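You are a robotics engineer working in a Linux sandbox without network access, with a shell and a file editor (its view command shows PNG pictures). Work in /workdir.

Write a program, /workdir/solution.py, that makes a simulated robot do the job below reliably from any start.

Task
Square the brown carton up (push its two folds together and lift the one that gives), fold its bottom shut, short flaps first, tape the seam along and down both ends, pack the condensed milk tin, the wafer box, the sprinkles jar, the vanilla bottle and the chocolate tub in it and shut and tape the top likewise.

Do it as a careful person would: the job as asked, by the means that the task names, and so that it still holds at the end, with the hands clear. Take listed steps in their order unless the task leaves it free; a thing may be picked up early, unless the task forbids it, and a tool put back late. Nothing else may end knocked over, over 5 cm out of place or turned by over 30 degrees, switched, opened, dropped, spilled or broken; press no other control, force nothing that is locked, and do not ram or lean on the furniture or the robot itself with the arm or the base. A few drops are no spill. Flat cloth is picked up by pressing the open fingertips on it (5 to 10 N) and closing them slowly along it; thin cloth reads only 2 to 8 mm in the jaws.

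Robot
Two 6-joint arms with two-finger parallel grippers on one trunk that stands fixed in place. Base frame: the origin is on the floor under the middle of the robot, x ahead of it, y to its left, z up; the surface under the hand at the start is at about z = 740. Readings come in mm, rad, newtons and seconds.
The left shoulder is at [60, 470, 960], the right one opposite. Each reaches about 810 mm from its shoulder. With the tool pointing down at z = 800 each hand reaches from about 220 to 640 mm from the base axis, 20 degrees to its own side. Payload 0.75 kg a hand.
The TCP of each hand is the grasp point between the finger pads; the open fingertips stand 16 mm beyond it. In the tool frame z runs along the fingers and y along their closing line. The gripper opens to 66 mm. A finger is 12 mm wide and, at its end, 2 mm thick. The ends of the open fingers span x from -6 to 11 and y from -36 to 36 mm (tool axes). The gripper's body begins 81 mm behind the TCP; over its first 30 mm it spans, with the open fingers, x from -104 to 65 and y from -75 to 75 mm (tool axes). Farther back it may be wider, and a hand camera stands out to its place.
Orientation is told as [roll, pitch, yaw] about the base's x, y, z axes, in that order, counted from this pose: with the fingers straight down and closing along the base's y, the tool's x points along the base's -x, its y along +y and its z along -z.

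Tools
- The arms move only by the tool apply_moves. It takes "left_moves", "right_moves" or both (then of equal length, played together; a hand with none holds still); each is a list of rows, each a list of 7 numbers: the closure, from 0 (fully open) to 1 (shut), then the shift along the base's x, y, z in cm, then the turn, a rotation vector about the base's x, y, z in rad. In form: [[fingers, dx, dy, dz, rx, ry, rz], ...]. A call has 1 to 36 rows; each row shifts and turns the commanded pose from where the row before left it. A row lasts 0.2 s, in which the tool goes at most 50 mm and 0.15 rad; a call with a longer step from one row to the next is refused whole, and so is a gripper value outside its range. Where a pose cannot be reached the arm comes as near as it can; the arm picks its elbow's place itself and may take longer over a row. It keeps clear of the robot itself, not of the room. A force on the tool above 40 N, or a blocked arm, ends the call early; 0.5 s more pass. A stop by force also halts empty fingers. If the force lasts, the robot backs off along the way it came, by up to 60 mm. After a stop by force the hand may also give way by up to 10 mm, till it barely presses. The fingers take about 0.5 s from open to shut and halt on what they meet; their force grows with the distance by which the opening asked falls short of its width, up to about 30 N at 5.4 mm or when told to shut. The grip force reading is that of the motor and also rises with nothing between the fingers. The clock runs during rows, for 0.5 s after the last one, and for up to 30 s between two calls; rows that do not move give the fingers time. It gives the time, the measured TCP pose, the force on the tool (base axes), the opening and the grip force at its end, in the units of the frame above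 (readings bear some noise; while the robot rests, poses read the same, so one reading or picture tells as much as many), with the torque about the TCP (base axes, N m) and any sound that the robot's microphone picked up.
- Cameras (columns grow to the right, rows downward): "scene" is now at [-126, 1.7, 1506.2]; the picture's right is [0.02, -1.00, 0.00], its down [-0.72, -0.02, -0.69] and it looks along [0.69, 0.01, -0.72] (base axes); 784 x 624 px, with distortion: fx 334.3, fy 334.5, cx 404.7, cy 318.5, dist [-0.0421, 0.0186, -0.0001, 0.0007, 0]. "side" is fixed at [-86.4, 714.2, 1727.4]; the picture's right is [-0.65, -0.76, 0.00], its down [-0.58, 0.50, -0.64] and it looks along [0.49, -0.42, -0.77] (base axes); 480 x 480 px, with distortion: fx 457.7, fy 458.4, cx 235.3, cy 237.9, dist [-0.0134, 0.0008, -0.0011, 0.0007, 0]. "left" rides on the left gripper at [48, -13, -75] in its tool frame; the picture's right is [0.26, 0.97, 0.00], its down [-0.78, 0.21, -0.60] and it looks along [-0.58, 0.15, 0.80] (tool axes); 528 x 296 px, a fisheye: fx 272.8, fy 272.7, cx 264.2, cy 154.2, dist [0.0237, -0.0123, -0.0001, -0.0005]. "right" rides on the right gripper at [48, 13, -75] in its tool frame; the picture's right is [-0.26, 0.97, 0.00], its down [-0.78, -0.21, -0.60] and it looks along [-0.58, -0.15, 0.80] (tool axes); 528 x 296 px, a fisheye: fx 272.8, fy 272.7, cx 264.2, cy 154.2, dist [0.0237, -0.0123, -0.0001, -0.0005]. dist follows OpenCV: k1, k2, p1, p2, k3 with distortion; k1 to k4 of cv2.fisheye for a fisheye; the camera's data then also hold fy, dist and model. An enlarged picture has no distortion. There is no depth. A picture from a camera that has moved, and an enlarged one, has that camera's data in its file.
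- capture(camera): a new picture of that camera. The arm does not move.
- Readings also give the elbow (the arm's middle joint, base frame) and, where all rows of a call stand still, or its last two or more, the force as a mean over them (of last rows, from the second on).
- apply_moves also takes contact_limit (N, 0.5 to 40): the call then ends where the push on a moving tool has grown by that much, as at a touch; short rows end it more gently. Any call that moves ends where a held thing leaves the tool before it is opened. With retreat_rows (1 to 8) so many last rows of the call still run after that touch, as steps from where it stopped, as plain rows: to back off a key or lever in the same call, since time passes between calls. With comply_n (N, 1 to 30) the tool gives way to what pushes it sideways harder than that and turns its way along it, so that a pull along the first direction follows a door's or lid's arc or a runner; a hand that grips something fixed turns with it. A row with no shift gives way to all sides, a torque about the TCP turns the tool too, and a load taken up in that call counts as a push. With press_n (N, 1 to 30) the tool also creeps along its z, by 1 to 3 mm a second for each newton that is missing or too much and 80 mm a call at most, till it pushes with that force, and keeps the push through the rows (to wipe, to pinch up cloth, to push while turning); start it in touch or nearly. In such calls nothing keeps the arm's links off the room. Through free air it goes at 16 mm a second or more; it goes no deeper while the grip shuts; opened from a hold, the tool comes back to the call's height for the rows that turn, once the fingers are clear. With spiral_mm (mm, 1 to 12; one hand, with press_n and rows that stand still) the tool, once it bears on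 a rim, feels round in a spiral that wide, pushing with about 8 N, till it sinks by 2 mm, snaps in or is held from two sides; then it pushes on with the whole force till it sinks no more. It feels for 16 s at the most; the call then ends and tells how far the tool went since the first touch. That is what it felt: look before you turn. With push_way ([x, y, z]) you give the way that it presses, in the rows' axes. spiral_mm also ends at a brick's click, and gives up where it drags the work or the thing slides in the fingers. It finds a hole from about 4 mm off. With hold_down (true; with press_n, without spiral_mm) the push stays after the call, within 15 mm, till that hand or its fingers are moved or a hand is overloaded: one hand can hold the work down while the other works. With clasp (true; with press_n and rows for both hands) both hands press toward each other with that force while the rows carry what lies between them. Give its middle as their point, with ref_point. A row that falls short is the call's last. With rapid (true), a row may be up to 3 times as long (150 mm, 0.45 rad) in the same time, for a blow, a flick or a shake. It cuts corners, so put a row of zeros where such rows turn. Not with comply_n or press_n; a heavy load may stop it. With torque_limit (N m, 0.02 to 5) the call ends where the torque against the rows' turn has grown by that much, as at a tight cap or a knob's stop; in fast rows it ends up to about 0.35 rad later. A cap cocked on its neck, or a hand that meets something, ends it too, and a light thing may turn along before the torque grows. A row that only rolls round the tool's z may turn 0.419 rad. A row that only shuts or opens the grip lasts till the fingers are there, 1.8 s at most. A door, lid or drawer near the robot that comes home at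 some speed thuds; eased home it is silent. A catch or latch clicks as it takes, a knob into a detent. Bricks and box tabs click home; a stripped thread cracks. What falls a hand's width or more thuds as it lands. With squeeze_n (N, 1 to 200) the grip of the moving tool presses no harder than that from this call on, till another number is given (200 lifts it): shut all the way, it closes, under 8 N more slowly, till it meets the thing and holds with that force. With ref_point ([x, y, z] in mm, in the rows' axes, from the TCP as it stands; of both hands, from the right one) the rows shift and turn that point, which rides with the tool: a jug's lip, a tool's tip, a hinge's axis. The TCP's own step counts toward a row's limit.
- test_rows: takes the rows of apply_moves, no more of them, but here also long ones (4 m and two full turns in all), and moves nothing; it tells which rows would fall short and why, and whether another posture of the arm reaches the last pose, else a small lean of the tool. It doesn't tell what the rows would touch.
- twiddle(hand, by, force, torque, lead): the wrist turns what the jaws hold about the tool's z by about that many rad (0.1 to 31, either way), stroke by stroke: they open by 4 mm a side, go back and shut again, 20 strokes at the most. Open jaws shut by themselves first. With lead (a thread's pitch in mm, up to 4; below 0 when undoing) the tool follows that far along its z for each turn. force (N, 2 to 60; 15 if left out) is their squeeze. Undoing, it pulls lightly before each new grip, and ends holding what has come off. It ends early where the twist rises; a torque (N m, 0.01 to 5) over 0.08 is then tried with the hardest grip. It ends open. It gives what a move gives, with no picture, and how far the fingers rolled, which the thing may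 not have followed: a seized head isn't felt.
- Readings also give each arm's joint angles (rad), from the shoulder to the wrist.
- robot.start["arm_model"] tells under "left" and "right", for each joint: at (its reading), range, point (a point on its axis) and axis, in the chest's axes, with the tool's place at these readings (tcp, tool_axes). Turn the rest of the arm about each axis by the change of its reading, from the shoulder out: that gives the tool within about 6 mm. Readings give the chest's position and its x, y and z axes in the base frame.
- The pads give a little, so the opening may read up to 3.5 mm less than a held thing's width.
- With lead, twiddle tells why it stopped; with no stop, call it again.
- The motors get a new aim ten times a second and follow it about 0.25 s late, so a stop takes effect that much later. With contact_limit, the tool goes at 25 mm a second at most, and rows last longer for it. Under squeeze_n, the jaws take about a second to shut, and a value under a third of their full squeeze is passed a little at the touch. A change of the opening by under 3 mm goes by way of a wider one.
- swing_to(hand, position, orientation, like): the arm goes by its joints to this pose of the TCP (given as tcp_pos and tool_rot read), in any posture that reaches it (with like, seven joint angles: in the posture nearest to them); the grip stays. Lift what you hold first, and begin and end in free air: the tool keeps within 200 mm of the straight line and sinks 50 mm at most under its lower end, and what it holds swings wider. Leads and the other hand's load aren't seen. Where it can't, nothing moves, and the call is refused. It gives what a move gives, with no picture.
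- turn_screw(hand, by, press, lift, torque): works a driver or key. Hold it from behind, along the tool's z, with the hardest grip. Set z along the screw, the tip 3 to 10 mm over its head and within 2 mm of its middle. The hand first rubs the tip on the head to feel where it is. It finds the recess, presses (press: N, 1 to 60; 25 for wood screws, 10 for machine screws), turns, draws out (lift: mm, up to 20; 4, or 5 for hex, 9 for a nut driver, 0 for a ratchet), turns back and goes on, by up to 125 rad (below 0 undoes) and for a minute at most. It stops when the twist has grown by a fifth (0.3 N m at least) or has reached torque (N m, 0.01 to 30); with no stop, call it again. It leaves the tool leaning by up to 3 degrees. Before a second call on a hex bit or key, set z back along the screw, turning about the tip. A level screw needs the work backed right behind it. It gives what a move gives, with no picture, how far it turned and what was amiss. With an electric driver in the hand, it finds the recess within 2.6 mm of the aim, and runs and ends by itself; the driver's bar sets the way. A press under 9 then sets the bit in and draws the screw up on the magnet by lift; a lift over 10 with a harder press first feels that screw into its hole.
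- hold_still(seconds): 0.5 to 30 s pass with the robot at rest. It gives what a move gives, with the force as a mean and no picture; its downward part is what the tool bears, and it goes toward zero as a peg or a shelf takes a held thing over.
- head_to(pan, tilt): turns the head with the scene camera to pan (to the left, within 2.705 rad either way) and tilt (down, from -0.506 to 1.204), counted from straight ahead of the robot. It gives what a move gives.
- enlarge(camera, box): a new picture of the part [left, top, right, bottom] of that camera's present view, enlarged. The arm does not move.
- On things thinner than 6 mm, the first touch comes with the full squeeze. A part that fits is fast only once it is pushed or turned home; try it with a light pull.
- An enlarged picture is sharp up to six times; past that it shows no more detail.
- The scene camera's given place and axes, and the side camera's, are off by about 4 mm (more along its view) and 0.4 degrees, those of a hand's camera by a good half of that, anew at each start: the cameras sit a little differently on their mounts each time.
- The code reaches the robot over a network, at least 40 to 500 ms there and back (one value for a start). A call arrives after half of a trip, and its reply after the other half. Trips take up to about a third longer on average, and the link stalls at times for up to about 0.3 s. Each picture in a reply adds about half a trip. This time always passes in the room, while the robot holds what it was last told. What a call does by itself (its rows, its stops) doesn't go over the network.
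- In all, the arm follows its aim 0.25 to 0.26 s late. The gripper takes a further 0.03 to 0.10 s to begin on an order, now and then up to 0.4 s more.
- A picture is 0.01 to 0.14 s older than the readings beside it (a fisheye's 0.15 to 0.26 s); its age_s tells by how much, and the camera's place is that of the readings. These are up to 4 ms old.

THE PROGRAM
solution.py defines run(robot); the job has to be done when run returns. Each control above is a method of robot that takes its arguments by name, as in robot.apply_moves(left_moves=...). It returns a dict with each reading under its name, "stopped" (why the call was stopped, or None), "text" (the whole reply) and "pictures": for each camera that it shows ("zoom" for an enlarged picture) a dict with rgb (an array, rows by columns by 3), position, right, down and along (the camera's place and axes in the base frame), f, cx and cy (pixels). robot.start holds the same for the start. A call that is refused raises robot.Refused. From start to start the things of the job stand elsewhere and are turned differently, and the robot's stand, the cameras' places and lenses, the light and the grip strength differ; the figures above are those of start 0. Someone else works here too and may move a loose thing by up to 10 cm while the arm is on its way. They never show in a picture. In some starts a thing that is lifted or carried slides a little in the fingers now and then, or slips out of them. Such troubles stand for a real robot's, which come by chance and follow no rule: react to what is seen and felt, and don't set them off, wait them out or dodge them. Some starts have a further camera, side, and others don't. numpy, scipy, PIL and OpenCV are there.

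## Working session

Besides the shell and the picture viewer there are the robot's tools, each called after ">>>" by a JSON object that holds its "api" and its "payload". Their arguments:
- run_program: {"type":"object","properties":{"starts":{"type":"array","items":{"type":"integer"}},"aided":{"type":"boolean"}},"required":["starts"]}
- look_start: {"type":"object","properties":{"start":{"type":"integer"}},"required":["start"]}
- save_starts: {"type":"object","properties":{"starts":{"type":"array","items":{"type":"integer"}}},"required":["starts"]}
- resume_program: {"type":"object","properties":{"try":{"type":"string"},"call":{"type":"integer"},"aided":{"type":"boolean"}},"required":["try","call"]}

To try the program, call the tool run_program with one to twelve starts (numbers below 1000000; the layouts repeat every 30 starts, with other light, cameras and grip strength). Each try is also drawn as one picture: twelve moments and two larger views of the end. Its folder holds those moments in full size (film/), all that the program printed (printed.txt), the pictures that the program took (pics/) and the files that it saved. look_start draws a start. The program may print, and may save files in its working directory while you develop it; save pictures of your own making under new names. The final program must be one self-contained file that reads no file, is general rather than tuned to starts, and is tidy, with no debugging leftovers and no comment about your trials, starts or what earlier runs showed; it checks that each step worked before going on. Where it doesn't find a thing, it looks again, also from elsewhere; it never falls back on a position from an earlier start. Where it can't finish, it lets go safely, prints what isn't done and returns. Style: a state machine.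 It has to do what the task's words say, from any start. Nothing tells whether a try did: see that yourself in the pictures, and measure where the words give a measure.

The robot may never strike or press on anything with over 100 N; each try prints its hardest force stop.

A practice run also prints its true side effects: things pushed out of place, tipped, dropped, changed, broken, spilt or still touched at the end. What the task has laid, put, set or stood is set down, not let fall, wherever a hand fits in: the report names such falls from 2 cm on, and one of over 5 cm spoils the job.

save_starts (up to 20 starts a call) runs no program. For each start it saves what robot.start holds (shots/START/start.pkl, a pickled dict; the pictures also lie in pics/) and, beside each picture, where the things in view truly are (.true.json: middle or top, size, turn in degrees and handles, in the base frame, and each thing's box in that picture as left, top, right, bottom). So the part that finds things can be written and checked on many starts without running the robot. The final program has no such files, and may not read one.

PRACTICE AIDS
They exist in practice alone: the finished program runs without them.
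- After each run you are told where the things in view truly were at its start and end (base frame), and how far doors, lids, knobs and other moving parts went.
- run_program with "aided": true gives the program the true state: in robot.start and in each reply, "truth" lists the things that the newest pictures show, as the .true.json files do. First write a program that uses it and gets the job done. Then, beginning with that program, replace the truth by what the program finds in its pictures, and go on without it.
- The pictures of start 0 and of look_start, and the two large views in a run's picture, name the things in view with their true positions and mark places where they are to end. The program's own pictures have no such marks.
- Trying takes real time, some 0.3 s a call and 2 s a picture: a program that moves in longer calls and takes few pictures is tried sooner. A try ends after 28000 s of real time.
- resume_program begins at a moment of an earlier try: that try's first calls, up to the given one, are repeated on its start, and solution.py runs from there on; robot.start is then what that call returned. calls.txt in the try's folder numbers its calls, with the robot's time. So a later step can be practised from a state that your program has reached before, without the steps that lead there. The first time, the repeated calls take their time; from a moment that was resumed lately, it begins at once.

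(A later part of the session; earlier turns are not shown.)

```bash
cd /workdir && cat src/p5.py
```

```text
# ---------------------------------------------------------------- the job

FURNITURE = [Solid([550, 0, TABLE - 40], [340, 1000, 40])]
UNSEEN = [Solid([600, 0, 800], [400, 1000, 80]), Solid([800, 0, 900], [180, 1000, 150])]
REST = {'left': np.array([280.0, 430.0, 1080.0]), 'right': np.array([280.0, -520.0, 1080.0])}
MOST_STEPS, MOST_TROUBLES, MOST_REPEATS = 130, 16, 5
WIDE = 108
# The room asked for around a hand that takes a good. The map of the room errs on the safe side, so it may be cut into at need.
LEEWAYS = 6, 1, -6, -14
PAIRS = [BACK, FRONT], [NEAR, FAR]
SQUARE = range(84, 97, 3)
SHUT = dict.fromkeys(range(4), (85, 95))
SPRUNG = {**SHUT, BACK: (25, 95), FRONT: (25, 95)}


class Job:
    """The state machine. Each state is a method that does one step, checks it and returns the next state."""

    def __init__(self, robot):
        self.arms = Arms(robot)
        self.eyes = Eyes(robot, self.arms)
        self.carton = self.gun = self.gun_place = self.flat_place = self.place = None
        self.goods, self.packed = {}, {}
        self.upright = self.shut = self.taped = False
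        self.carried = self.missing = self.hold = None
        self.fold_height, self.leeway = 9.0, LEEWAYS[0]
        self.passes = self.regrips = 0

    # ---- helpers

    def station(self, upright, corner=90.0, flaps=(0, 0, 0, 0)):
        """The carton where both hands can work on it."""
        return Carton.standing(*self.place, -48 if upright else -46, upright, corner, flaps)

    def opened(self):
        """The job as it will be when the carton stands open for packing."""
        later = copy.copy(self)
        later.carton = (self.carton if self.upright else self.station(True)).folded(dict.fromkeys(range(4), -60))
        return later

    def around(self, *but):
        """All that an arm may run into, but for some things."""
        if not self.carton:
            return UNSEEN
        things = [thing for thing in (self.carton, self.gun, self.eyes.room) if thing not in but]
        goods = [good.solid() for name, good in {**self.goods, **self.packed}.items() if name not in but]
        return FURNITURE + goods + [solid for thing in things for solid in thing.solids()]

    def begin(self, side, stroke, grip=None, but=()):
        """Take a hand to the first pose of a stroke, in the posture that suits all of it."""
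        path = ease(side, stroke)[1]
        if path is None:
            raise Trouble(f'the {side} arm cannot follow its stroke')
        self.arms.travel(side, path[0], self.around(*but), grip)

    def rest(self, *sides):
        for side in sides or SIDES:
            if norm(self.arms.pose(side)[0] - REST[side]) > 30:
                self.begin(side, [(REST[side], TOOL_DOWN)])

    def begin_both(self, strokes, grip):
        """Take both hands to their strokes; the one whose place is free goes first."""
        paths = {side: ease(side, strokes[side])[1] for side in SIDES}
        if any(path is None for path in paths.values()):
            raise Trouble('an arm cannot follow its stroke')
        room = {side: body(side, paths[side][0]).clearance([self.arms.body(OTHER[side])]) for side in SIDES}
        first = max(SIDES, key=room.get)
        if room[first] < 20:
            self.rest(OTHER[first])
        for side in (first, OTHER[first]):
            self.arms.travel(side, paths[side][0], self.around(), grip)

    def look(self, expected=None, flaps=None, corners=None, reach=12):
        """Find the carton again. Flaps gives the least and the greatest angle of those flaps that have been moved."""
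        expected, flaps = expected or self.carton, flaps or {}
        play = [np.ptp(flaps[k]) / 2 if k in flaps else 7.5 * (expected.c[2] > 0.5) for k in range(4)]
        expected = expected.folded({k: np.mean(span) for k, span in flaps.items()})
        self.carton = self.eyes.carton(expected, reach, [expected.corner] if corners is None else corners, play, [good.solid() for good in self.goods.values()])
        return self.carton

    def was_moved(self):
        """Tells whether the carton lies elsewhere than it did."""
        before = self.carton
        return norm(self.look(reach=WIDE).centre - before.centre) > 12

    # ---- finding things and making room

    def tour(self):
        """Shots of the table from all outlooks that are free."""
        shots = []
        for side in SIDES:
            for q in OUTLOOKS:
                if not self.carton or body(side, q).clearance(self.around()) > 20:
                    self.arms.travel(side, q, self.around(), 0)
                    shots.append(self.eyes.shot(side))
            for a in (-50, 50) if self.upright and side == 'right' else ():
                self.begin(side, [(self.carton.at(a, 0, 90), leaning(-np.sign(a) * self.carton.a, 12, 180))], 0)
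                shots.append(self.eyes.shot(side))
            self.rest(side)
        return shots

    def survey(self):
        """Look at the table with the head and from many sides with both hands."""
        self.arms.settle()
        self.rest()
        self.eyes.aim()
        self.carton, self.gun, self.goods = self.eyes.survey(self.tour())
        self.gun_place, roll = self.gun, self.gun.at(Gun.ROLL)[1]
        self.flat_place = Carton.lying(438, max(roll + 255, -240), -94)
        y = max(roll + 225, -170)
        self.place = 381 - y / 8, y
        return self.make_room

    def swept(self):
        """The space near the table that the carton and the left hand will pass through before the goods are packed."""
        way, sliding = sliding_strokes(self.carton, self.flat_place, self.gun.solids())
        box = self.station(True)
        solids = [Solid(flat.centre, [177, 90, 132], flat.axes) for flat in way] + [
            Solid(box.centre, [LONG / 2 + a, SHORT / 2 + b, 90], box.axes) for a, b in ((68, 0), (0, 68))]
        for strokes in (sliding, joined(squaring_strokes(self.flat_place, 10), 'down', 'push', 'lift', 'open', 'ease', 'off'),
                        joined(flipping_strokes(self.station(False), box)), *(spreading_strokes(box, flaps) for flaps in PAIRS)):
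            path = ease('left', strokes['left'])[1]
            if path is not None:
                hand = body('left', path)
                low = hand.centres[..., 2] - hand.radii < TABLE + 100
                solids += [Balls(hand.centres[low], np.broadcast_to(hand.radii, low.shape)[low])] * bool(low.any())
        return solids

    def free_places(self, good, swept=(), more=0):
        """Places on the bare table that leave room around a good, first those near the right shoulder and far from the table's edge."""
        kind, spots = good.kind, grid(range(220, 660, 8), range(-150, 340, 8), [TABLE + good.kind.height])
        things = self.carton.solids() + [other.solid() for other in self.goods.values() if other is not good] + list(swept)
        ways = unit((spots - SHOULDER['right']) * LEVEL) * (kind.half[0] - 15) * (not kind.radius)
        rooms = [[self.eyes.room.bare_around(ends) + 12] + [solid.distance(ends - z * Z) + 4 * (solid in swept) for solid in things for z in (0, 50)]
                 for ends in (spots - ways, spots + ways)]
        room = np.min(rooms, (0, 1)) - (kind.radius or kind.half[1] + 4) - more
        palm_room = np.min([solid.distance(spots + 80 * Z) for solid in self.opened().carton.solids()], 0)
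        cost = np.interp(norm((spots - SHOULDER['right']) * LEVEL), [0, 620, 680], [0, 620, 780]) + 0.1 * norm(spots - good.centre)
        cost -= 3 * np.minimum(room, 30) + 1.5 * np.minimum(palm_room, 85) + 0.6 * np.minimum(spots[:, 0], 400)
        usable = (room > 15) & (palm_room > 25) & ((norm((spots - good.centre) * LEVEL) > 20) | (not good.stands))
        return [Good.standing(good.name, *spot[:2], 0 if kind.radius else bearing(spot - SHOULDER['right']))
                for spot in peaks(spots, (2000 - cost) * usable, 30, 22)]

    def make_room(self):
        """Move one of the goods that stand in the way of the work on the carton, or where the open carton would shut them off."""
        self.rest()
        self.look(reach=WIDE)
        self.gun = self.eyes.gun(self.gun)
        self.goods, swept, self.leeway = self.eyes.goods(self.goods, []), self.swept(), LEEWAYS[-1]
        hindering = sorted((good for good in self.goods.values() if gap(good, swept) < 7), key=lambda good: gap(good, swept))
        shut_off = [] if hindering else list(itertools.filterfalse(self.opened().handy, self.goods.values()))
        for self.leeway, good in itertools.product(LEEWAYS, hindering + shut_off):
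            if self.shift_good(good, self.free_places(good, swept), self.opened().handy):
                return self.make_room
        if hindering:
            raise Trouble(f'the {hindering[0].name} cannot be moved out of the way')
        return self.slide

    def slide(self):
        """Drag the flat carton to where both folds are in reach."""
        arms, flat, target = self.arms, self.carton, self.flat_place
        if (np.abs(flat.centre - target.centre) < [12, 9, 99]).all() and abs(flat.yaw - target.yaw) < 4:
            return self.square
        beyond = target.moved(target.pose + np.clip(target.pose - flat.pose, -3, 3))
        strokes = sliding_strokes(flat, beyond, self.gun.solids())[1]
        self.begin_both(strokes, 1)
        if self.was_moved():
            return self.make_room
        arms.move(**{side: strokes[side][1] for side in SIDES})
        arms.move(**{side: strokes[side][2] for side in SIDES}, speed=40)
        for side in SIDES:
            arms[side].press(12)
        arms.move(**{side: strokes[side][2:-1] for side in SIDES}, speed=50)
        for side in SIDES:
            arms[side].press(0)
        arms.move(**{side: strokes[side][-1] for side in SIDES})
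        self.look(flat.moved((flat.pose + 3 * target.pose) / 4), reach=WIDE)
        return self.slide

    # ---- setting the carton up

    def square(self):
        """Push the two folds together and lift the one that gives."""
        arms, flat = self.arms, self.carton

        def tip(side):
            p, R = arms.pose(side)
            return p + R @ TIP_EDGE

        phases = squaring_strokes(flat, self.fold_height)
        self.begin_both(joined(phases, 'down', 'push', 'lift', 'open'), 1)
        if self.was_moved():
            return self.make_room
        arms.move(**phases['down'], speed=60)
        print('   z', tip('left')[2] - TABLE, tip('right')[2] - TABLE)  #D
        phases = squaring_strokes(flat, 2 * self.fold_height + TABLE - tip('right')[2])
        arms.move(**phases['push'], speed=20)
        print('   D', norm(tip('right') - tip('left')))  #D
        if norm(tip('right') - tip('left')) < 333:
            self.fold_height -= 1.8
            arms.shift(left=70 * Z - 20 * flat.a, right=60 * Z + 10 * flat.a)
            self.look()
            return self.slide
        arms.move(**phases['lift'], speed=60)
        print('   D', norm(tip('right') - tip('left')))  #D
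        if self.look(flat.sheared(40), corners=(2, 30, 35, 40, 45)).corner < 20:
            self.fold_height += 1.3
            arms.move(**phases['lower'], speed=80)
            self.look()
            return self.slide
        for name, speed in (('open', 70), ('ease', 100), ('off', 150)):
            arms.move(**phases[name], speed=speed)
        if self.look(Carton.lying(*(flat.centre + 8 * flat.a)[:2], flat.yaw, 38), corners=range(2, 71, 4), reach=28).corner < 25:
            raise Trouble('the carton did not open')
        return self.stand

    def stand(self):
        """Take the opened carton by its upper bottom flap and stand it bottom up."""
        arms, tube = self.arms, self.carton
        target = self.station(False)
        target = target.moved(target.pose + [-14, 3, 0])
        stroke = easiest('right', [standing_stroke(tube, target, swivel) for swivel in (12, 16, 8, 20, 4)])
        self.begin('left', [placed(target.at(-270, 60, 120), leaning(target.a, 55))], 0)
        self.begin('right', stroke, 0)
        arms.move(right=stroke[1:4], speed=80)
        arms.move(right=(stroke[3][0] + 10 * Z, None, 1), rest=2)
        if not 1 < arms.opening('right') < 7:
            raise Trouble('the hand missed the flap')
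        arms.move(right=stroke[4:7], rest=2)
        arms.move(right=stroke[7:], speed=40)
        self.look(target, corners=tube.corner + np.array([-1, 1, 3]), reach=16)
        return self.fold_first_flap

    def fold_first_flap(self):
        """While the right hand holds the carton, fold its near short flap, which squares it and keeps it so."""
        held = self.carton
        shapes = [held.sheared(corner) for corner in np.linspace(held.corner, 90, 7)]
        self.carton = box = shapes[-1]
        keys = [(shapes[0], 0, 100, 35), (shapes[0], 0, 55, 25)] + [(shape, 0, 55, 4) for shape in shapes]
        keys += [(box, angle, 56 - angle / 10, 5) for angle in (10, 20, 30, 45, 60, 75, 90, 108)]
        stroke = [finger(shape.flap(NEAR, *key, -23), leaning(box.a, 55), -box.b) for shape, *key in keys]
        self.arms.move(left=stroke[:2])
        self.arms.move(left=stroke[2:], speed=50)
        self.arms.move(left=[finger(box.flap(NEAR, *key, -33), leaning(box.a, 55), -box.b) for key in ((80, 48, 15), (30, 55, 35), (0, -14, 20), (0, -14, 3))])
        if self.look(flaps={NEAR: (20, 90)}, corners=range(60, 94, 3)).corner < 78:
            raise Trouble('the carton is not square')
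        self.arms.move(right=(None, None, 0.5), rest=2)
        self.arms.move(right=(self.arms.goal('right')[0] + 70 * Z + 10 * box.a - 10 * box.b, turn(box.a, 14) @ leaning(-box.a, 10)))
        return self.fold_second_flap

    def fold_second_flap(self):
        """Fold the far short flap while the left hand backs the carton."""
        box = self.carton
        keys = [(0, 110, 27), (0, 56, 17)] + [(angle, 56 - angle / 12, 2) for angle in range(0, 106, 15)] + [(50, 56, 20)]
        stroke = [finger(box.flap(FAR, *key, -10), leaning(box.b, 8), box.a) for key in keys]
        self.arms.move(right=stroke[:2])
        self.arms.move(right=stroke[2:], speed=60)
        self.arms.move(left=[placed(box.at(-150, 0, height), leaning(box.a, 55)) for height in (0, 100)])
        self.look(flaps={NEAR: (20, 90), FAR: (20, 90)}, corners=SQUARE)
        return self.fold_short_flaps

    def fold_short_flaps(self):
        """Push both short flaps down at once, and end with a finger of the right hand on each."""
        arms, box = self.arms, self.carton
        if box.flaps[BACK] > 35 and min(box.flaps[:2]) > 35:
            self.begin('right', spanning_stroke(box), 0)
            arms.move(right=spanning_stroke(box), speed=60)
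            return self.fold_long_flaps
        near, far = np.linspace(np.minimum(box.flaps[:2], 65) - 5, [92, 76], 7).T
        left = [(near[0], 100, 40), (near[0], 50, 25)] + [(angle, 55 - angle / 6, 5) for angle in near]
        left = [tip_on_flap(box, NEAR, leaning(box.a, 60), *key, -8) for key in left]
        R = leaning(box.b, 2)
< truncated lines 275-526 >
...append((room - 0.3 * norm(shift), place))
        for room, place in sorted(choices, key=lambda choice: -choice[0]):
            if ease('right', setting_stroke(place, grip, 150))[0] > 10:
                return room, place
        return -np.inf, None

    def packing(self, good, spare=0):
        """A grip with which the right hand can both take a good and set it into the carton, and the place there."""
        best = (self.leeway + spare) / 4, None
        for manner in manners(good, (15 if self.leeway > 0 else 40) - spare) if good.stands else ():
            for grip in {grip.axes[2, 0] > 1e-6: grip for grip in self.takings('right', good, manner, spare)[::-1]}.values():
                room, place = self.into_carton(good, grip)
                if room > 4.5:
                    return grip, place
                if room > best[0]:
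                    best = room, (grip, place)
        return best[1]

    def shift_good(self, good, places, suits):
        """Move a good to one of some places on the table that suits; tells whether a hand can do so."""
        solids, suited, standing = self.around(good.name), {}, all(place.stands for place in places)
        turns = good.yaw + np.array(sorted(range(-160, 181, 20), key=abs)) if standing else [0]
        if standing and not good.kind.radius:
            places, turns = [place.turned(angle) for place in places for angle in (0, 30, -30, 60, -60)], (0, 180)
        places = [place for place in places if gap(place, solids[len(FURNITURE):]) > 6]
        for manner, side in itertools.product(manners(good, 68 if standing else 140, (0, 10, -10, 18, -18)), SIDES):
            reach = UPPER + FORE + HAND * sin(abs(manner[0] - 90 * (not standing))) - 8
            near = [place for place in places if norm((place.centre - SHOULDER[side]) * LEVEL) < reach]
            for place, grip, angle in itertools.product(near, self.takings(side, good, manner)[:4] if near else [], turns):
                stroke = suited.get(place, True) and setting_stroke(place.turned(angle), grip)
                if stroke and ease(side, stroke, solids, grip.opening)[0] > max(self.leeway + 2, 2):
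                    suited[place] = suits(place)
                    if suited[place]:
                        if self.take(side, good, grip):
                            self.set_down(side, place.turned(angle), grip, 20, grip.opening)
                            self.goods[good.name] = place
                        return True
        return False

    def bring_near(self, good):
        """Stand a good where the right hand can pack it, or else bring it a step nearer to that; tells whether a hand can do so."""
        later, places = self.opened(), self.free_places(good)
        if self.shift_good(good, places, lambda place: later.packing(place, 5)):
            return True
        if good.stands:
            return not later.handy(good, 0) and self.shift_good(good, places, later.handy)
        lying = [Good(good.name, place.centre * LEVEL + (good.centre[2] - good.floor + TABLE) * Z, good.axes) for place in self.free_places(good, more=18)]
        lying = [place.turned(bearing(SHOULDER[side] - place.centre) - good.yaw) for place in lying for side in SIDES]
        return self.shift_good(good, places, later.handy) or not later.handy(good, 0) and self.shift_good(good, lying, later.handy)

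    def take(self, side, good, grip):
        """Pick a good up, unless it turns out to stand elsewhere or slides in the fingers."""
        arms, width = self.arms, good.kind.width
        self.begin(side, taking_stroke(good, grip), 1 - grip.opening / 66)
        seen = self.eyes.at_hand(side, good)
        if not seen:
            self.missing = good.name
            raise Trouble(f'the {good.name} is not where it was')
        print('   take', side, good.name, grip.tilt, (seen.centre - good.centre)[:2], end='')  #D
        if norm(seen.centre - good.centre) > 8 or not (good.kind.radius and good.stands) and abs(wrap(seen.yaw - good.yaw, 180)) > 8:
            self.goods[good.name] = seen
            return False
        stroke = taking_stroke(Good(good.name, seen.centre, good.axes), grip)
        arms.move(**{side: stroke[:2]}, speed=70)
        arms.move(**{side: (None, None, 1)}, rest=2)
        if abs(arms.opening(side) - width + 1.5) > 5:
            self.release(side, stroke[0], grip.opening)
            raise Trouble(f'the hand missed the {good.name}')
        arms[side].held, self.carried = [held_balls(good, grip)], (good, grip)
        arms.move(**{side: stroke[2]}, speed=60)
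        if arms.opening(side) < 8:
            raise Trouble(f'the {good.name} has slipped from the hand')
        if good.stands and self.regrips < 2 and not self.eyes.in_hand(side, gripped(good, grip, arms.pose(side))):
            self.regrips += 1
            arms.move(**{side: blend(stroke[1], stroke[2], 0.5)}, speed=30)
            self.release(side, stroke[0], grip.opening)
            return False
        self.regrips = 0
        return True

    def release(self, side, pose, opening):
        """Let go of a good and draw the hand back to a pose."""
        self.arms[side].held, self.carried = [], None
        self.arms.move(**{side: (None, None, 1 - opening / 66)}, rest=2)
        self.arms.move(**{side: pose}, speed=100)

    def carry(self, side, name, stroke):
        """Take a held good to the start of a stroke: straight up, across as low as there is room, and down."""
        arms, start, best = self.arms, self.arms.goal(side), (-30, None)
        solids = TRUNK + self.around(name) + [arms.body(OTHER[side])]
        for across in carrying_strokes(start, stroke[0]):
            path = trace(side, [start, *across, *stroke], arms[side].q)
            if path is not None and margin(path).min() > 0.04 and np.abs(path[:, 4]).min() > 0.22:
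                path = trace(side, [start, *across, stroke[0]], arms[side].q)
                level = forward(side, path)[0][:, 2] > across[0][0][2] - 1
                room = body(side, path, arms.opening(side), arms[side].held).clearance(solids)
                room = (room - 10 * (level & np.roll(level, 1) & np.roll(level, -1)))[1:-1].min()
                if room > best[0]:
                    best = room, across
                if room > 2:
                    break
        if best[0] <= 2:
            with contextlib.suppress(Blocked if best[1] else ()):
                return self.begin(side, stroke, but=[name])
        arms.move(**{side: best[1][0]}, speed=90)
        arms.move(**{side: best[1][1:] + stroke[:1]})

    def set_down(self, side, place, grip, height, opening):
        """Lower a held good from a height onto a place and let go. One that has slid down to its lid hangs lower."""
        arms, kind = self.arms, place.kind
        self.carry(side, place.name, setting_stroke(place, grip, height))
        if arms.opening(side) < kind.width - 8:
            grip = grip._replace(point=grip.point + kind.depth * Z)
        stroke = setting_stroke(place, grip)
        arms.move(**{side: stroke[1]}, speed=110)
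        arms.move(**{side: stroke[2]}, speed=30)
        if arms.opening(side) < 8:
            raise Trouble(f'the {place.name} has slipped from the hand')
        if height > 100 and arms.pose(side)[0][2] > stroke[2][0][2] + 20:
            raise Trouble(f'the {place.name} does not go down into its place')
        self.release(side, stroke[0], opening)

    def pack(self):
        """Set the next good into the carton, or bring one into the right hand's reach."""
        self.rest()
        self.look()
        if not self.goods:
            return self.raise_flaps
        self.goods = self.eyes.goods(self.goods, self.carton.solids())
        for self.leeway in LEEWAYS:
            for good in self.goods.values():
                plan = self.packing(good)
                if plan:
                    if self.take('right', good, plan[0]):
                        self.stow(*plan)
                    return self.pack
            if any(map(self.bring_near, list(self.goods.values()))):
                return self.pack
        for name in [name for name, good in self.goods.items() if good.floor > TABLE + BOARD]:
            self.packed[name] = self.goods.pop(name)
        return self.raise_flaps

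    def fetch(self):
        """With the flaps raised, bring out a good that they kept the hands from."""
        self.rest()
        self.goods = self.eyes.goods(self.goods, self.carton.solids())
        for self.leeway, good in itertools.product(LEEWAYS, self.goods.values()):
            if self.bring_near(good):
                return self.spread if self.opened().handy(self.goods[good.name]) else self.fetch
        self.missing = next(iter(self.goods))
        raise Trouble(f'no hand can get at the {self.missing}')

    def stow(self, grip, place):
        """Set the good in the right hand into the carton, and see that it stands there."""
        self.set_down('right', place, grip, 150, place.kind.width + 8)
        seen = self.eyes.in_carton(place)
        self.packed[place.name] = seen or place
        del self.goods[place.name]
        self.arms.shift(right=60 * Z)
        if not seen:
            self.missing = place.name
            raise Trouble(f'the {place.name} is not to be seen in the carton')

    def raise_flaps(self):
        """Bring the spread flaps upright again, two opposite ones at a time."""
        for flaps in PAIRS:
            if min(self.carton.flaps[flaps]) < -20:
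                strokes = raising_strokes(self.carton, flaps)
                self.begin_both(strokes, 1)
                self.arms.move(**strokes, speed=80)
                self.look(flaps=dict.fromkeys(flaps, (-70, 50)))
                return self.raise_flaps
        return self.fetch if self.goods and self.upright else self.centre if self.astray() else self.fold_short_flaps

    def finish(self):
        self.rest()

    # ---- after a mishap

    def back_off(self, side):
        """Draw a hand back from what it may be touching."""
        p, R = self.arms.goal(side)
        for way in (50 * Z - 25 * R[:, 2], 40 * Z, -30 * R[:, 2]):
            if p[2] < TABLE + 300 and trace(side, [(p, R), (p + way, R)], self.arms[side].q) is not None:
                return self.arms.shift(**{side: way}, speed=60)

    def let_go(self):
        """Put back what the hands still hold, and take both out of the way."""
        arms = self.arms
        for side in SIDES:
            arms[side].press(0)
        arms.settle()
        for side in SIDES:
            if arms.opening(side) < 8 and (arms[side].held or arms.opening(side) > 1):
                if arms[side].held and self.carried:
                    self.missing, self.carried = self.carried[0].name, None
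                arms[side].held = []
                arms.move(**{side: (None, None, 0.6)}, rest=2)
            self.back_off(side)
            if arms[side].held and self.carried:
                self.set_down(side, *self.carried, 20, self.carried[1].opening)
            elif arms[side].held:
                self.bear_gun(Gun.WEIGHT)
                self.lay_gun_down()
        self.rest()
        arms.settle()

    def recover(self):
        """Let go, find the carton and the tape gun again, and go on with the step that the carton's shape calls for."""
        self.let_go()
        if not self.carton:
            return self.survey
        self.gun = self.eyes.gun(self.gun)
        if self.carton.c[2] < 0.5:
            box = self.look(corners=range(2, 71, 6), reach=WIDE)
            return self.search if self.missing else self.stand if box.corner > 25 else self.make_room
        if self.shut:
            self.look(flaps=SPRUNG, reach=WIDE)
            return self.check_tape
        self.look(reach=WIDE)
        spans = {k: (40 - 15 * (k >= BACK), 100) if angle > 40 else (-90, 15) if angle < -40 else (-20 - 70 * self.upright, 100)
                 for k, angle in enumerate(self.carton.flaps)}
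        box = self.look(flaps=spans, corners=SQUARE if self.carton.corner > 85 else range(24, 97, 3), reach=32)
        if self.missing:
            return self.search
        if box.corner < 78 or not self.upright and max(box.flaps[:2]) < 25:
            return self.stand
        if self.upright and self.goods:
            return self.spread
        self.shut = min(box.flaps) > 25
        return self.check_tape if self.shut else self.raise_flaps

    def search(self):
        """Look everywhere for the good that has gone missing."""
        name = self.missing
        others = [good.solid() for good in {**self.goods, **self.packed}.values() if good.name != name] + self.gun.solids()
        rating, good = self.eyes.anywhere(name, [], self.carton, others)
        if rating < 0.3:
            rating, good = self.eyes.anywhere(name, self.tour(), self.carton, others)
        if rating < 0.15:
            raise Trouble(f'the {name} is not to be seen')
        stays_packed = self.packed.pop(name, None) and good.floor > TABLE + BOARD
        (self.packed if stays_packed else self.goods)[name], self.missing = good, None
        return self.spread if self.upright else self.make_room

    def astray(self):
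        """Tells whether the carton stands too far from its station for the hands to work on it."""
        off = self.carton.pose - self.station(self.upright).pose
        return norm(off[:2]) > 20 or abs(off[2]) > 4.5

    def centre(self):
        """Bring the carton back to its station."""
        target = self.carton.moved(self.station(self.upright).pose)
        strokes = centring_strokes(self.carton, target)
        self.begin_both(strokes, 0)
        self.arms.move(**strokes, speed=45)
        self.look(target, corners=SQUARE, reach=32)
        return self.centre if self.astray() else self.hold_long_flaps if self.shut else self.fold_short_flaps

    def undone(self):
        """The parts of the job that are still to do."""
        parts = ['square the carton up', 'fold its bottom shut', 'tape its bottom', 'pack the ' + ', the '.join(self.goods or GOODS),
                 'fold its top shut', 'tape its top']
        if self.upright:
            return parts[4 - bool(self.goods) + self.shut + self.taped:]
        return parts[bool(self.carton and self.carton.corner > 78) + self.shut + self.taped:]


def run(robot):
    job = Job(robot)
    state, troubles = job.survey, []
    for _ in range(MOST_STEPS):
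        try:
            state = state()
        except (Trouble, robot.Refused) as trouble:
            print(f'{state.__name__}: {trouble}')
            troubles.append(str(trouble))
            state = job.recover if len(troubles) < MOST_TROUBLES and troubles.count(str(trouble)) < MOST_REPEATS else None
        if not state:
            break
    if job.undone():
        with contextlib.suppress(Trouble, robot.Refused):
            job.let_go()
        print('Not done: ' + '; '.join(job.undone()) + '.')
    else:
        print('The carton is packed, shut and taped.')
```

```bash
cd /workdir && sed -n 272,530p src/p5.py
```

```text
        left = [(near[0], 100, 40), (near[0], 50, 25)] + [(angle, 55 - angle / 6, 5) for angle in near]
        left = [tip_on_flap(box, NEAR, leaning(box.a, 60), *key, -8) for key in left]
        R = leaning(box.b, 2)
        right = [(far[0], 100, 32), (far[0], 58, 17)] + [(angle, np.interp(angle, [50, 76], [56, 63]), 2) for angle in far]
        right = [finger(box.flap(FAR, *key, -31), R, box.a) for key in right]
        self.begin_both({'left': left, 'right': right}, 0)
        arms.move(left=left[1], right=right[1])
        arms.move(left=left[2:], right=right[2:], speed=45)
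        box = self.look(flaps={NEAR: (60, 110), FAR: (70, 85)})
        arms.move(right=spanning_stroke(box)[1:], speed=45)
        arms.move(left=[placed(box.at(-70, 0, 25), left[0][1]), placed(box.at(-135, 0, 100), left[0][1])])
        self.look(flaps={NEAR: (70, 115), FAR: (70, 115)}, corners=SQUARE)
        return self.fold_long_flaps

    def fold_long_flaps(self):
        """Fold the back flap over the short ones, hold it there and fold the front flap."""
        arms, box = self.arms, self.carton
        if not self.upright:
            crease = creasing_stroke(box)
            self.begin('left', crease, 0.3)
            arms.move(left=crease[1], speed=80)
            arms.move(left=crease[2], rest=2)
            for w in crease[3:]: arms.move(left=w, speed=60, spin=25)  #D
        back = back_flap_stroke(box)
        self.begin('left', back, 0)
        arms.move(left=back[1:3])
        for w in back[3:-4]: arms.move(left=w, speed=40)  #D
        arms['left'].press(12)
        arms.move(left=back[-4], rest=2)
        arms.move(right=placed(box.at(30, -40, 92), leaning(box.b, 8)))
        box = self.look(flaps={NEAR: (80, 95), FAR: (80, 95), BACK: (80, 95)})
        R = leaning(turn(Z, 20) @ box.b, 33)
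        keys = [(0, 110, 52), (0, 55, 30)] + [(angle, 55, 5) for angle in (0, 15, 30, 45, 60, 75, 90, 98)] + [(60, 55, 32), (40, 55, 82)]
        front = [tip_on_flap(box, FRONT, R, *key, -45) for key in keys]
        arms.move(right=front[:2])
        arms.move(right=front[2:-2], speed=50)
        arms['left'].press(0)
        arms.move(left=back[-3:], right=front[-3:], speed=100)
        if min(self.look(flaps={**SHUT, BACK: (0, 80), FRONT: (0, 80)}, reach=24).flaps[2:]) < 18:
            raise Trouble('a long flap did not fold')
        self.shut = True
        return self.check_tape

    # ---- taping

    def hold_long_flaps(self):
        """Hold both long flaps down with the left hand. Those of the top gape too wide for it, so the right hand helps."""
        arms, box = self.arms, self.carton
        left = [placed(box.at(-60, b * self.upright, c), leaning(box.a, 45)) for b, c in ((14, 90), (14, 35), (0, 5))]
        keys = [(15, 105, 50), (15, 55, 25)] + [(angle, 55, 5) for angle in (30, 45, 60, 75, 90, 98)] + [(90, 55, 30), (70, 55, 90)]
        right = [tip_on_flap(box, FRONT, leaning(turn(Z, 20) @ box.b, 33), *key, 30) for key in keys]
        if self.upright:
            self.begin_both({'left': left, 'right': right}, 0)
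            arms.move(right=right[1:-2], speed=60)
        else:
            self.begin('left', left, 0)
        arms['left'].press(22)
        arms.move(left=left[1:], speed=40)
        if self.upright:
            arms.move(right=right[-2:])
        if self.look(flaps={**SHUT, BACK: (25, 95)}).flaps[BACK] < 55:
            raise Trouble('the long flaps are not held down')
        self.look(flaps=SHUT)
        return self.take_gun

    def gun_stroke(self):
        """The way down onto the gun's handle, and the posture above it."""
        p = self.gun.at(Gun.HANDLE)
        strokes = [[(p + height * Z, self.gun.axes @ turn(X, cant) @ Gun.hold(43)) for height in (70, 6, 0)] for cant in (7, -7, 10, -10)]
        choices = [(stroke, trace('right', stroke, q)) for stroke in strokes for q in postures('right', *stroke[0]) if q[4] < 0 and q[5] < 0]
        choices = [(stroke, path) for stroke, path in choices if path is not None]
        if not choices:
            raise Trouble('the tape gun is out of reach')
        stroke, path = max(choices, key=lambda choice: min(margin(choice[1]).min(), 0.08))
        return stroke, path[0]

    def bear_gun(self, weight):
        R = Gun.hold(52)
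        self.arms['right'].loads = [((Gun.WEIGHT_AT - Gun.HANDLE) @ R, -weight * Z)] if weight else []
        self.arms['right'].held = [np.column_stack([(Gun.BALLS[:, :3] - Gun.HANDLE) @ R, Gun.BALLS[:, 3]])] if weight else []

    def take_gun(self):
        arms = self.arms
        arms.travel('right', self.gun_stroke()[1], self.around(), 0.2)
        self.gun = self.eyes.gun_at_hand(self.gun)
        stroke, q = self.gun_stroke()
        arms.travel('right', q, self.around())
        arms.move(right=stroke[-1], speed=50)
        arms.move(right=(None, None, 1), rest=3)
        if 17 < arms.opening('right') < 27:
            self.hold = -Gun.HANDLE @ Gun.hold(52), 52
            self.bear_gun(Gun.WEIGHT)
            arms.move(right=stroke[0], speed=40)
            if arms.opening('right') > 17 and self.eyes.held_gun('right'):
                return self.tape
        self.release_gun(stroke)
        raise Trouble('the tape gun does not sit well in the hand')

    def roll(self, *keys, **options):
        """Move the gun's roller through keys (a, c, slant)."""
        self.arms.heard = ''  #D
        self.arms.move(right=[taping_pose(self.carton, self.hold, *key) for key in keys], **options)
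        print(' r', self.arms.heard.count('rip'), 'snap' * ('snap' in self.arms.heard), sep='', end='')  #D
        if not 17 < self.arms.opening('right') < 30:
            raise Trouble('the tape gun is not in the hand')

    def tape(self):
        """See how the gun sits in the hand, and roll the tape up the far end."""
        box = self.carton
        keys = (130, 35, -35), (135, -50, -42), (0, 3, 0), (-100, -55, 58)
        self.begin('right', [taping_pose(box, self.hold, *key) for key in keys], but=[self.gun])
        self.hold = self.eyes.held_gun('left')
        if not self.hold:
            raise Trouble('the tape gun has shifted in the hand')
        self.bear_gun(7)
        low, wall = -48 if self.upright else -52, 95 - min(2 * self.passes, 4)
        self.roll((136, 4, -40), (135, low, -42), (122, low, -42), speed=80)
        self.roll((wall, low, -42), (wall, -4, -42), (118, 0, -40), speed=30)
        self.passes += 1
        return self.tape_seam

    def tape_seam(self):
        """Roll the tape along the seam, the left hand stepping aside on the way, then down the near end, and cut it there."""
        arms, box = self.arms, self.carton
        self.roll((116, 22, -28), (93, 22, -15), speed=50)
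        self.roll((93, 3, -15), (30, 3, -6), speed=35)
        arms['left'].press(0)
        arms.shift(left=10 * Z, speed=30)
        arms.shift(left=30 * Z - 30 * box.a)
        R = leaning(turn(Z, -51) @ box.a, 63)
        arms.move(left=[(*placed(box.at(-80, 40, 50), leaning(turn(Z, -42) @ box.a, 42)), 1),
                        placed(box.at(-70, 80, 40), R), placed(box.at(-10, 55, 30), R)])
        arms.move(left=placed(box.at(-10, 55, 5), R), speed=30)
        arms['left'].press(24)
        arms.move(left=(None, None))
        self.roll((-95, 3, 3), (-97, 22, 10), speed=40)
        self.roll((-124, 18, 45), (-123, -8, 52), speed=50, spin=25)
        low = -48 if self.upright else -56
        self.roll((-97, -8, 58), (-97, low, 58), speed=30)
        self.roll((-112, low - 2, 36), (-150, low, 32), (-150, 60, 20), speed=80, spin=25)
        arms['left'].press(0)
        arms.move(left=placed(box.at(-10, 55, 35), R))
        self.bear_gun(Gun.WEIGHT)
        self.rest('left')
        return self.put_gun_back

    def release_gun(self, stroke):
        if self.arms.opening('right') > 17:
            self.arms.move(right=stroke[1], speed=40)
            self.bear_gun(0)
            self.arms.move(right=stroke[2])
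        self.bear_gun(0)
        self.arms.move(right=(None, None, 0.2), rest=2)
        self.arms.move(right=stroke[0])

    def lay_gun_down(self):
        self.gun = self.gun_place
        stroke, q = self.gun_stroke()
        self.arms.travel('right', q, self.around(self.gun))
        self.release_gun(stroke)

    def put_gun_back(self):
        self.lay_gun_down()
        self.gun = self.eyes.gun_at_hand(self.gun)
        self.look(flaps=SPRUNG, reach=24)
        return self.check_tape

    def right_gun(self):
        """Take the tape gun from above and lay it in its place again."""
        arms = self.arms
        keys = [(self.gun, 70), (self.gun, 4), (self.gun, 8), (self.gun_place, 8), (self.gun_place, 4), (self.gun_place, 70)]
        stroke = easiest('right', [[(gun.at(Gun.HANDLE - 15 * X) + height * Z, gun.axes @ leaning(X, 5, roll)) for gun, height in keys]
                                   for roll in (0, 180)])
        self.begin('right', stroke, 0.2)
        arms.move(right=stroke[1], speed=50)
        arms.move(right=(None, None, 1), rest=3)
        arms.move(right=stroke[2:5], speed=40, spin=15)
        arms.move(right=(None, None, 0.2), rest=2)
        arms.move(right=stroke[5])
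        self.rest('right')
        self.gun = self.eyes.gun(self.gun_place)
        return self.check_tape

    def is_taped(self):
        """Look at the seam and the near end with the head, and at the far end with the right hand."""
        box, depths = self.carton.folded(dict.fromkeys(range(4), 90)), np.linspace(12, 44 if self.passes < 2 else 32, 5)
        if not self.eyes.tape_from_head(box, depths):
            return False
        self.begin('right', easiest('right', [[(box.at(175, 0, 25), leaning(turn(Z, swivel) @ -box.a, 10))] for swivel in (0, -20)]), 0)
        return self.eyes.tape_from_hand(box, depths)

    def check_tape(self):
        """Go on if the seam is taped, or else tape it."""
        off = self.gun.at(Gun.HANDLE) - self.gun_place.at(Gun.HANDLE)
        if norm(off) > 20 or off[0] < -7 or abs(wrap(self.gun.yaw - self.gun_place.yaw)) > 6:
            return self.right_gun
        if self.passes and self.is_taped():
            self.carton, self.taped = self.carton.folded(dict.fromkeys(range(4), 90)), True
            return self.finish if self.upright else self.flip
        self.carton = self.carton.folded({BACK: 40, FRONT: 35})
        held_down = self.carton.moved(self.carton.pose + self.upright * np.array([3, 1, 2.5]))
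        return self.centre if self.astray() or not can_tape(held_down) else self.hold_long_flaps

    # ---- packing

    def flip(self):
        """Clasp the carton between both hands and turn its open top up."""
        target = self.station(True)
        phases = flipping_strokes(self.carton, target)
        self.begin_both(joined(phases), 0)
        for name, speed, spin in (('down', 150, 35), ('clasp', 30, 35), ('lift', 60, 23), ('roll', 60, 35), ('lower', 50, 23),
                                  ('loose', 40, 35), ('off', 150, 35)):
            self.arms.move(**phases[name], speed=speed, spin=spin)
        self.carton, self.upright, self.shut, self.taped, self.passes = target, True, False, False, 0
        self.look(target, dict.fromkeys(range(4), (-25, 25)), SQUARE, 24)
        return self.spread

    def spread(self):
        """Bend the top flaps outward, two opposite ones at a time, so that a hand fits into the carton."""
        for flaps in PAIRS:
            if max(self.carton.flaps[flaps]) > -42:
                strokes = spreading_strokes(self.carton, flaps)
                self.begin_both(strokes, 1)
                self.arms.move(**strokes, speed=70)
                self.look(flaps=dict.fromkeys(flaps, (-110, 10)), reach=24)
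                return self.spread
        return self.pack

    def takings(self, side, good, manner, spare=0):
        """The grips with which a hand can see and take a good, those with the most room first."""
        solids, sure, found = self.around(good.name), self.around(good.name, self.eyes.room), []
        top, boards = good.centre + (good.centre[2] - good.floor) * Z + 20 * heading(np.arange(0, 360, 90)), self.carton.solids()
        for grip in grips(good, *manner):
            stroke = taking_stroke(good, grip)
            in_reach = all(postures(side, p + (4 + spare) * unit(p - SHOULDER[side]), R) for p, R in stroke[:2])
            if in_reach and hand_room(side, stroke[1], sure + [good.solid()], grip.opening) > min(self.leeway / 3, 1):
                if not any(board.hides(stroke[0][0] + stroke[0][1] @ LENS[side][:3], top).any() for board in boards):
                    found.append((min(ease(side, stroke, solids, grip.opening)[0], 20), grip))
        return [grip for room, grip in sorted(found, key=lambda choice: -choice[0]) if room > self.leeway + spare]

    def handy(self, good, spare=4):
        """Tells whether a hand can take a good, and so that it can set it down standing."""
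        return any(self.takings(side, good, manner, spare) for manner in manners(good, 60 if good.stands else 50) for side in SIDES)

    def into_carton(self, good, grip):
        """The room left at best, and the place, when the right hand sets a gripped good on an inner flap of the carton's bottom."""
        box, kind, choices = self.carton, good.kind, []
        solids = box.solids()[:8] + [other.solid() for other in self.packed.values()]
        turns = range(0, 360, 15) if kind.radius else kind.slot[2] + np.array([0, 180])
        for shift in grid((0, -2, 2), (0, -3, 3)) if self.leeway > 0 else grid(range(-8, 9, 4), range(-12, 13, 4)):
            a, b = kind.slot[:2] + shift
            for angle in turns if abs(a) > LONG / 2 - FLAP + 8 else ():
                place = Good.standing(good.name, *box.at(a, b, 0)[:2], box.yaw + angle, FLOOR)
                room = min(hand_room('right', grip_pose(place, grip), solids, kind.width + 8), gap(place, solids), 10)
                choices.append((room - 0.3 * norm(shift), place))
        for room, place in sorted(choices, key=lambda choice: -choice[0]):
            if ease('right', setting_stroke(place, grip, 150))[0] > 10:
                return room, place
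        return -np.inf, None
```

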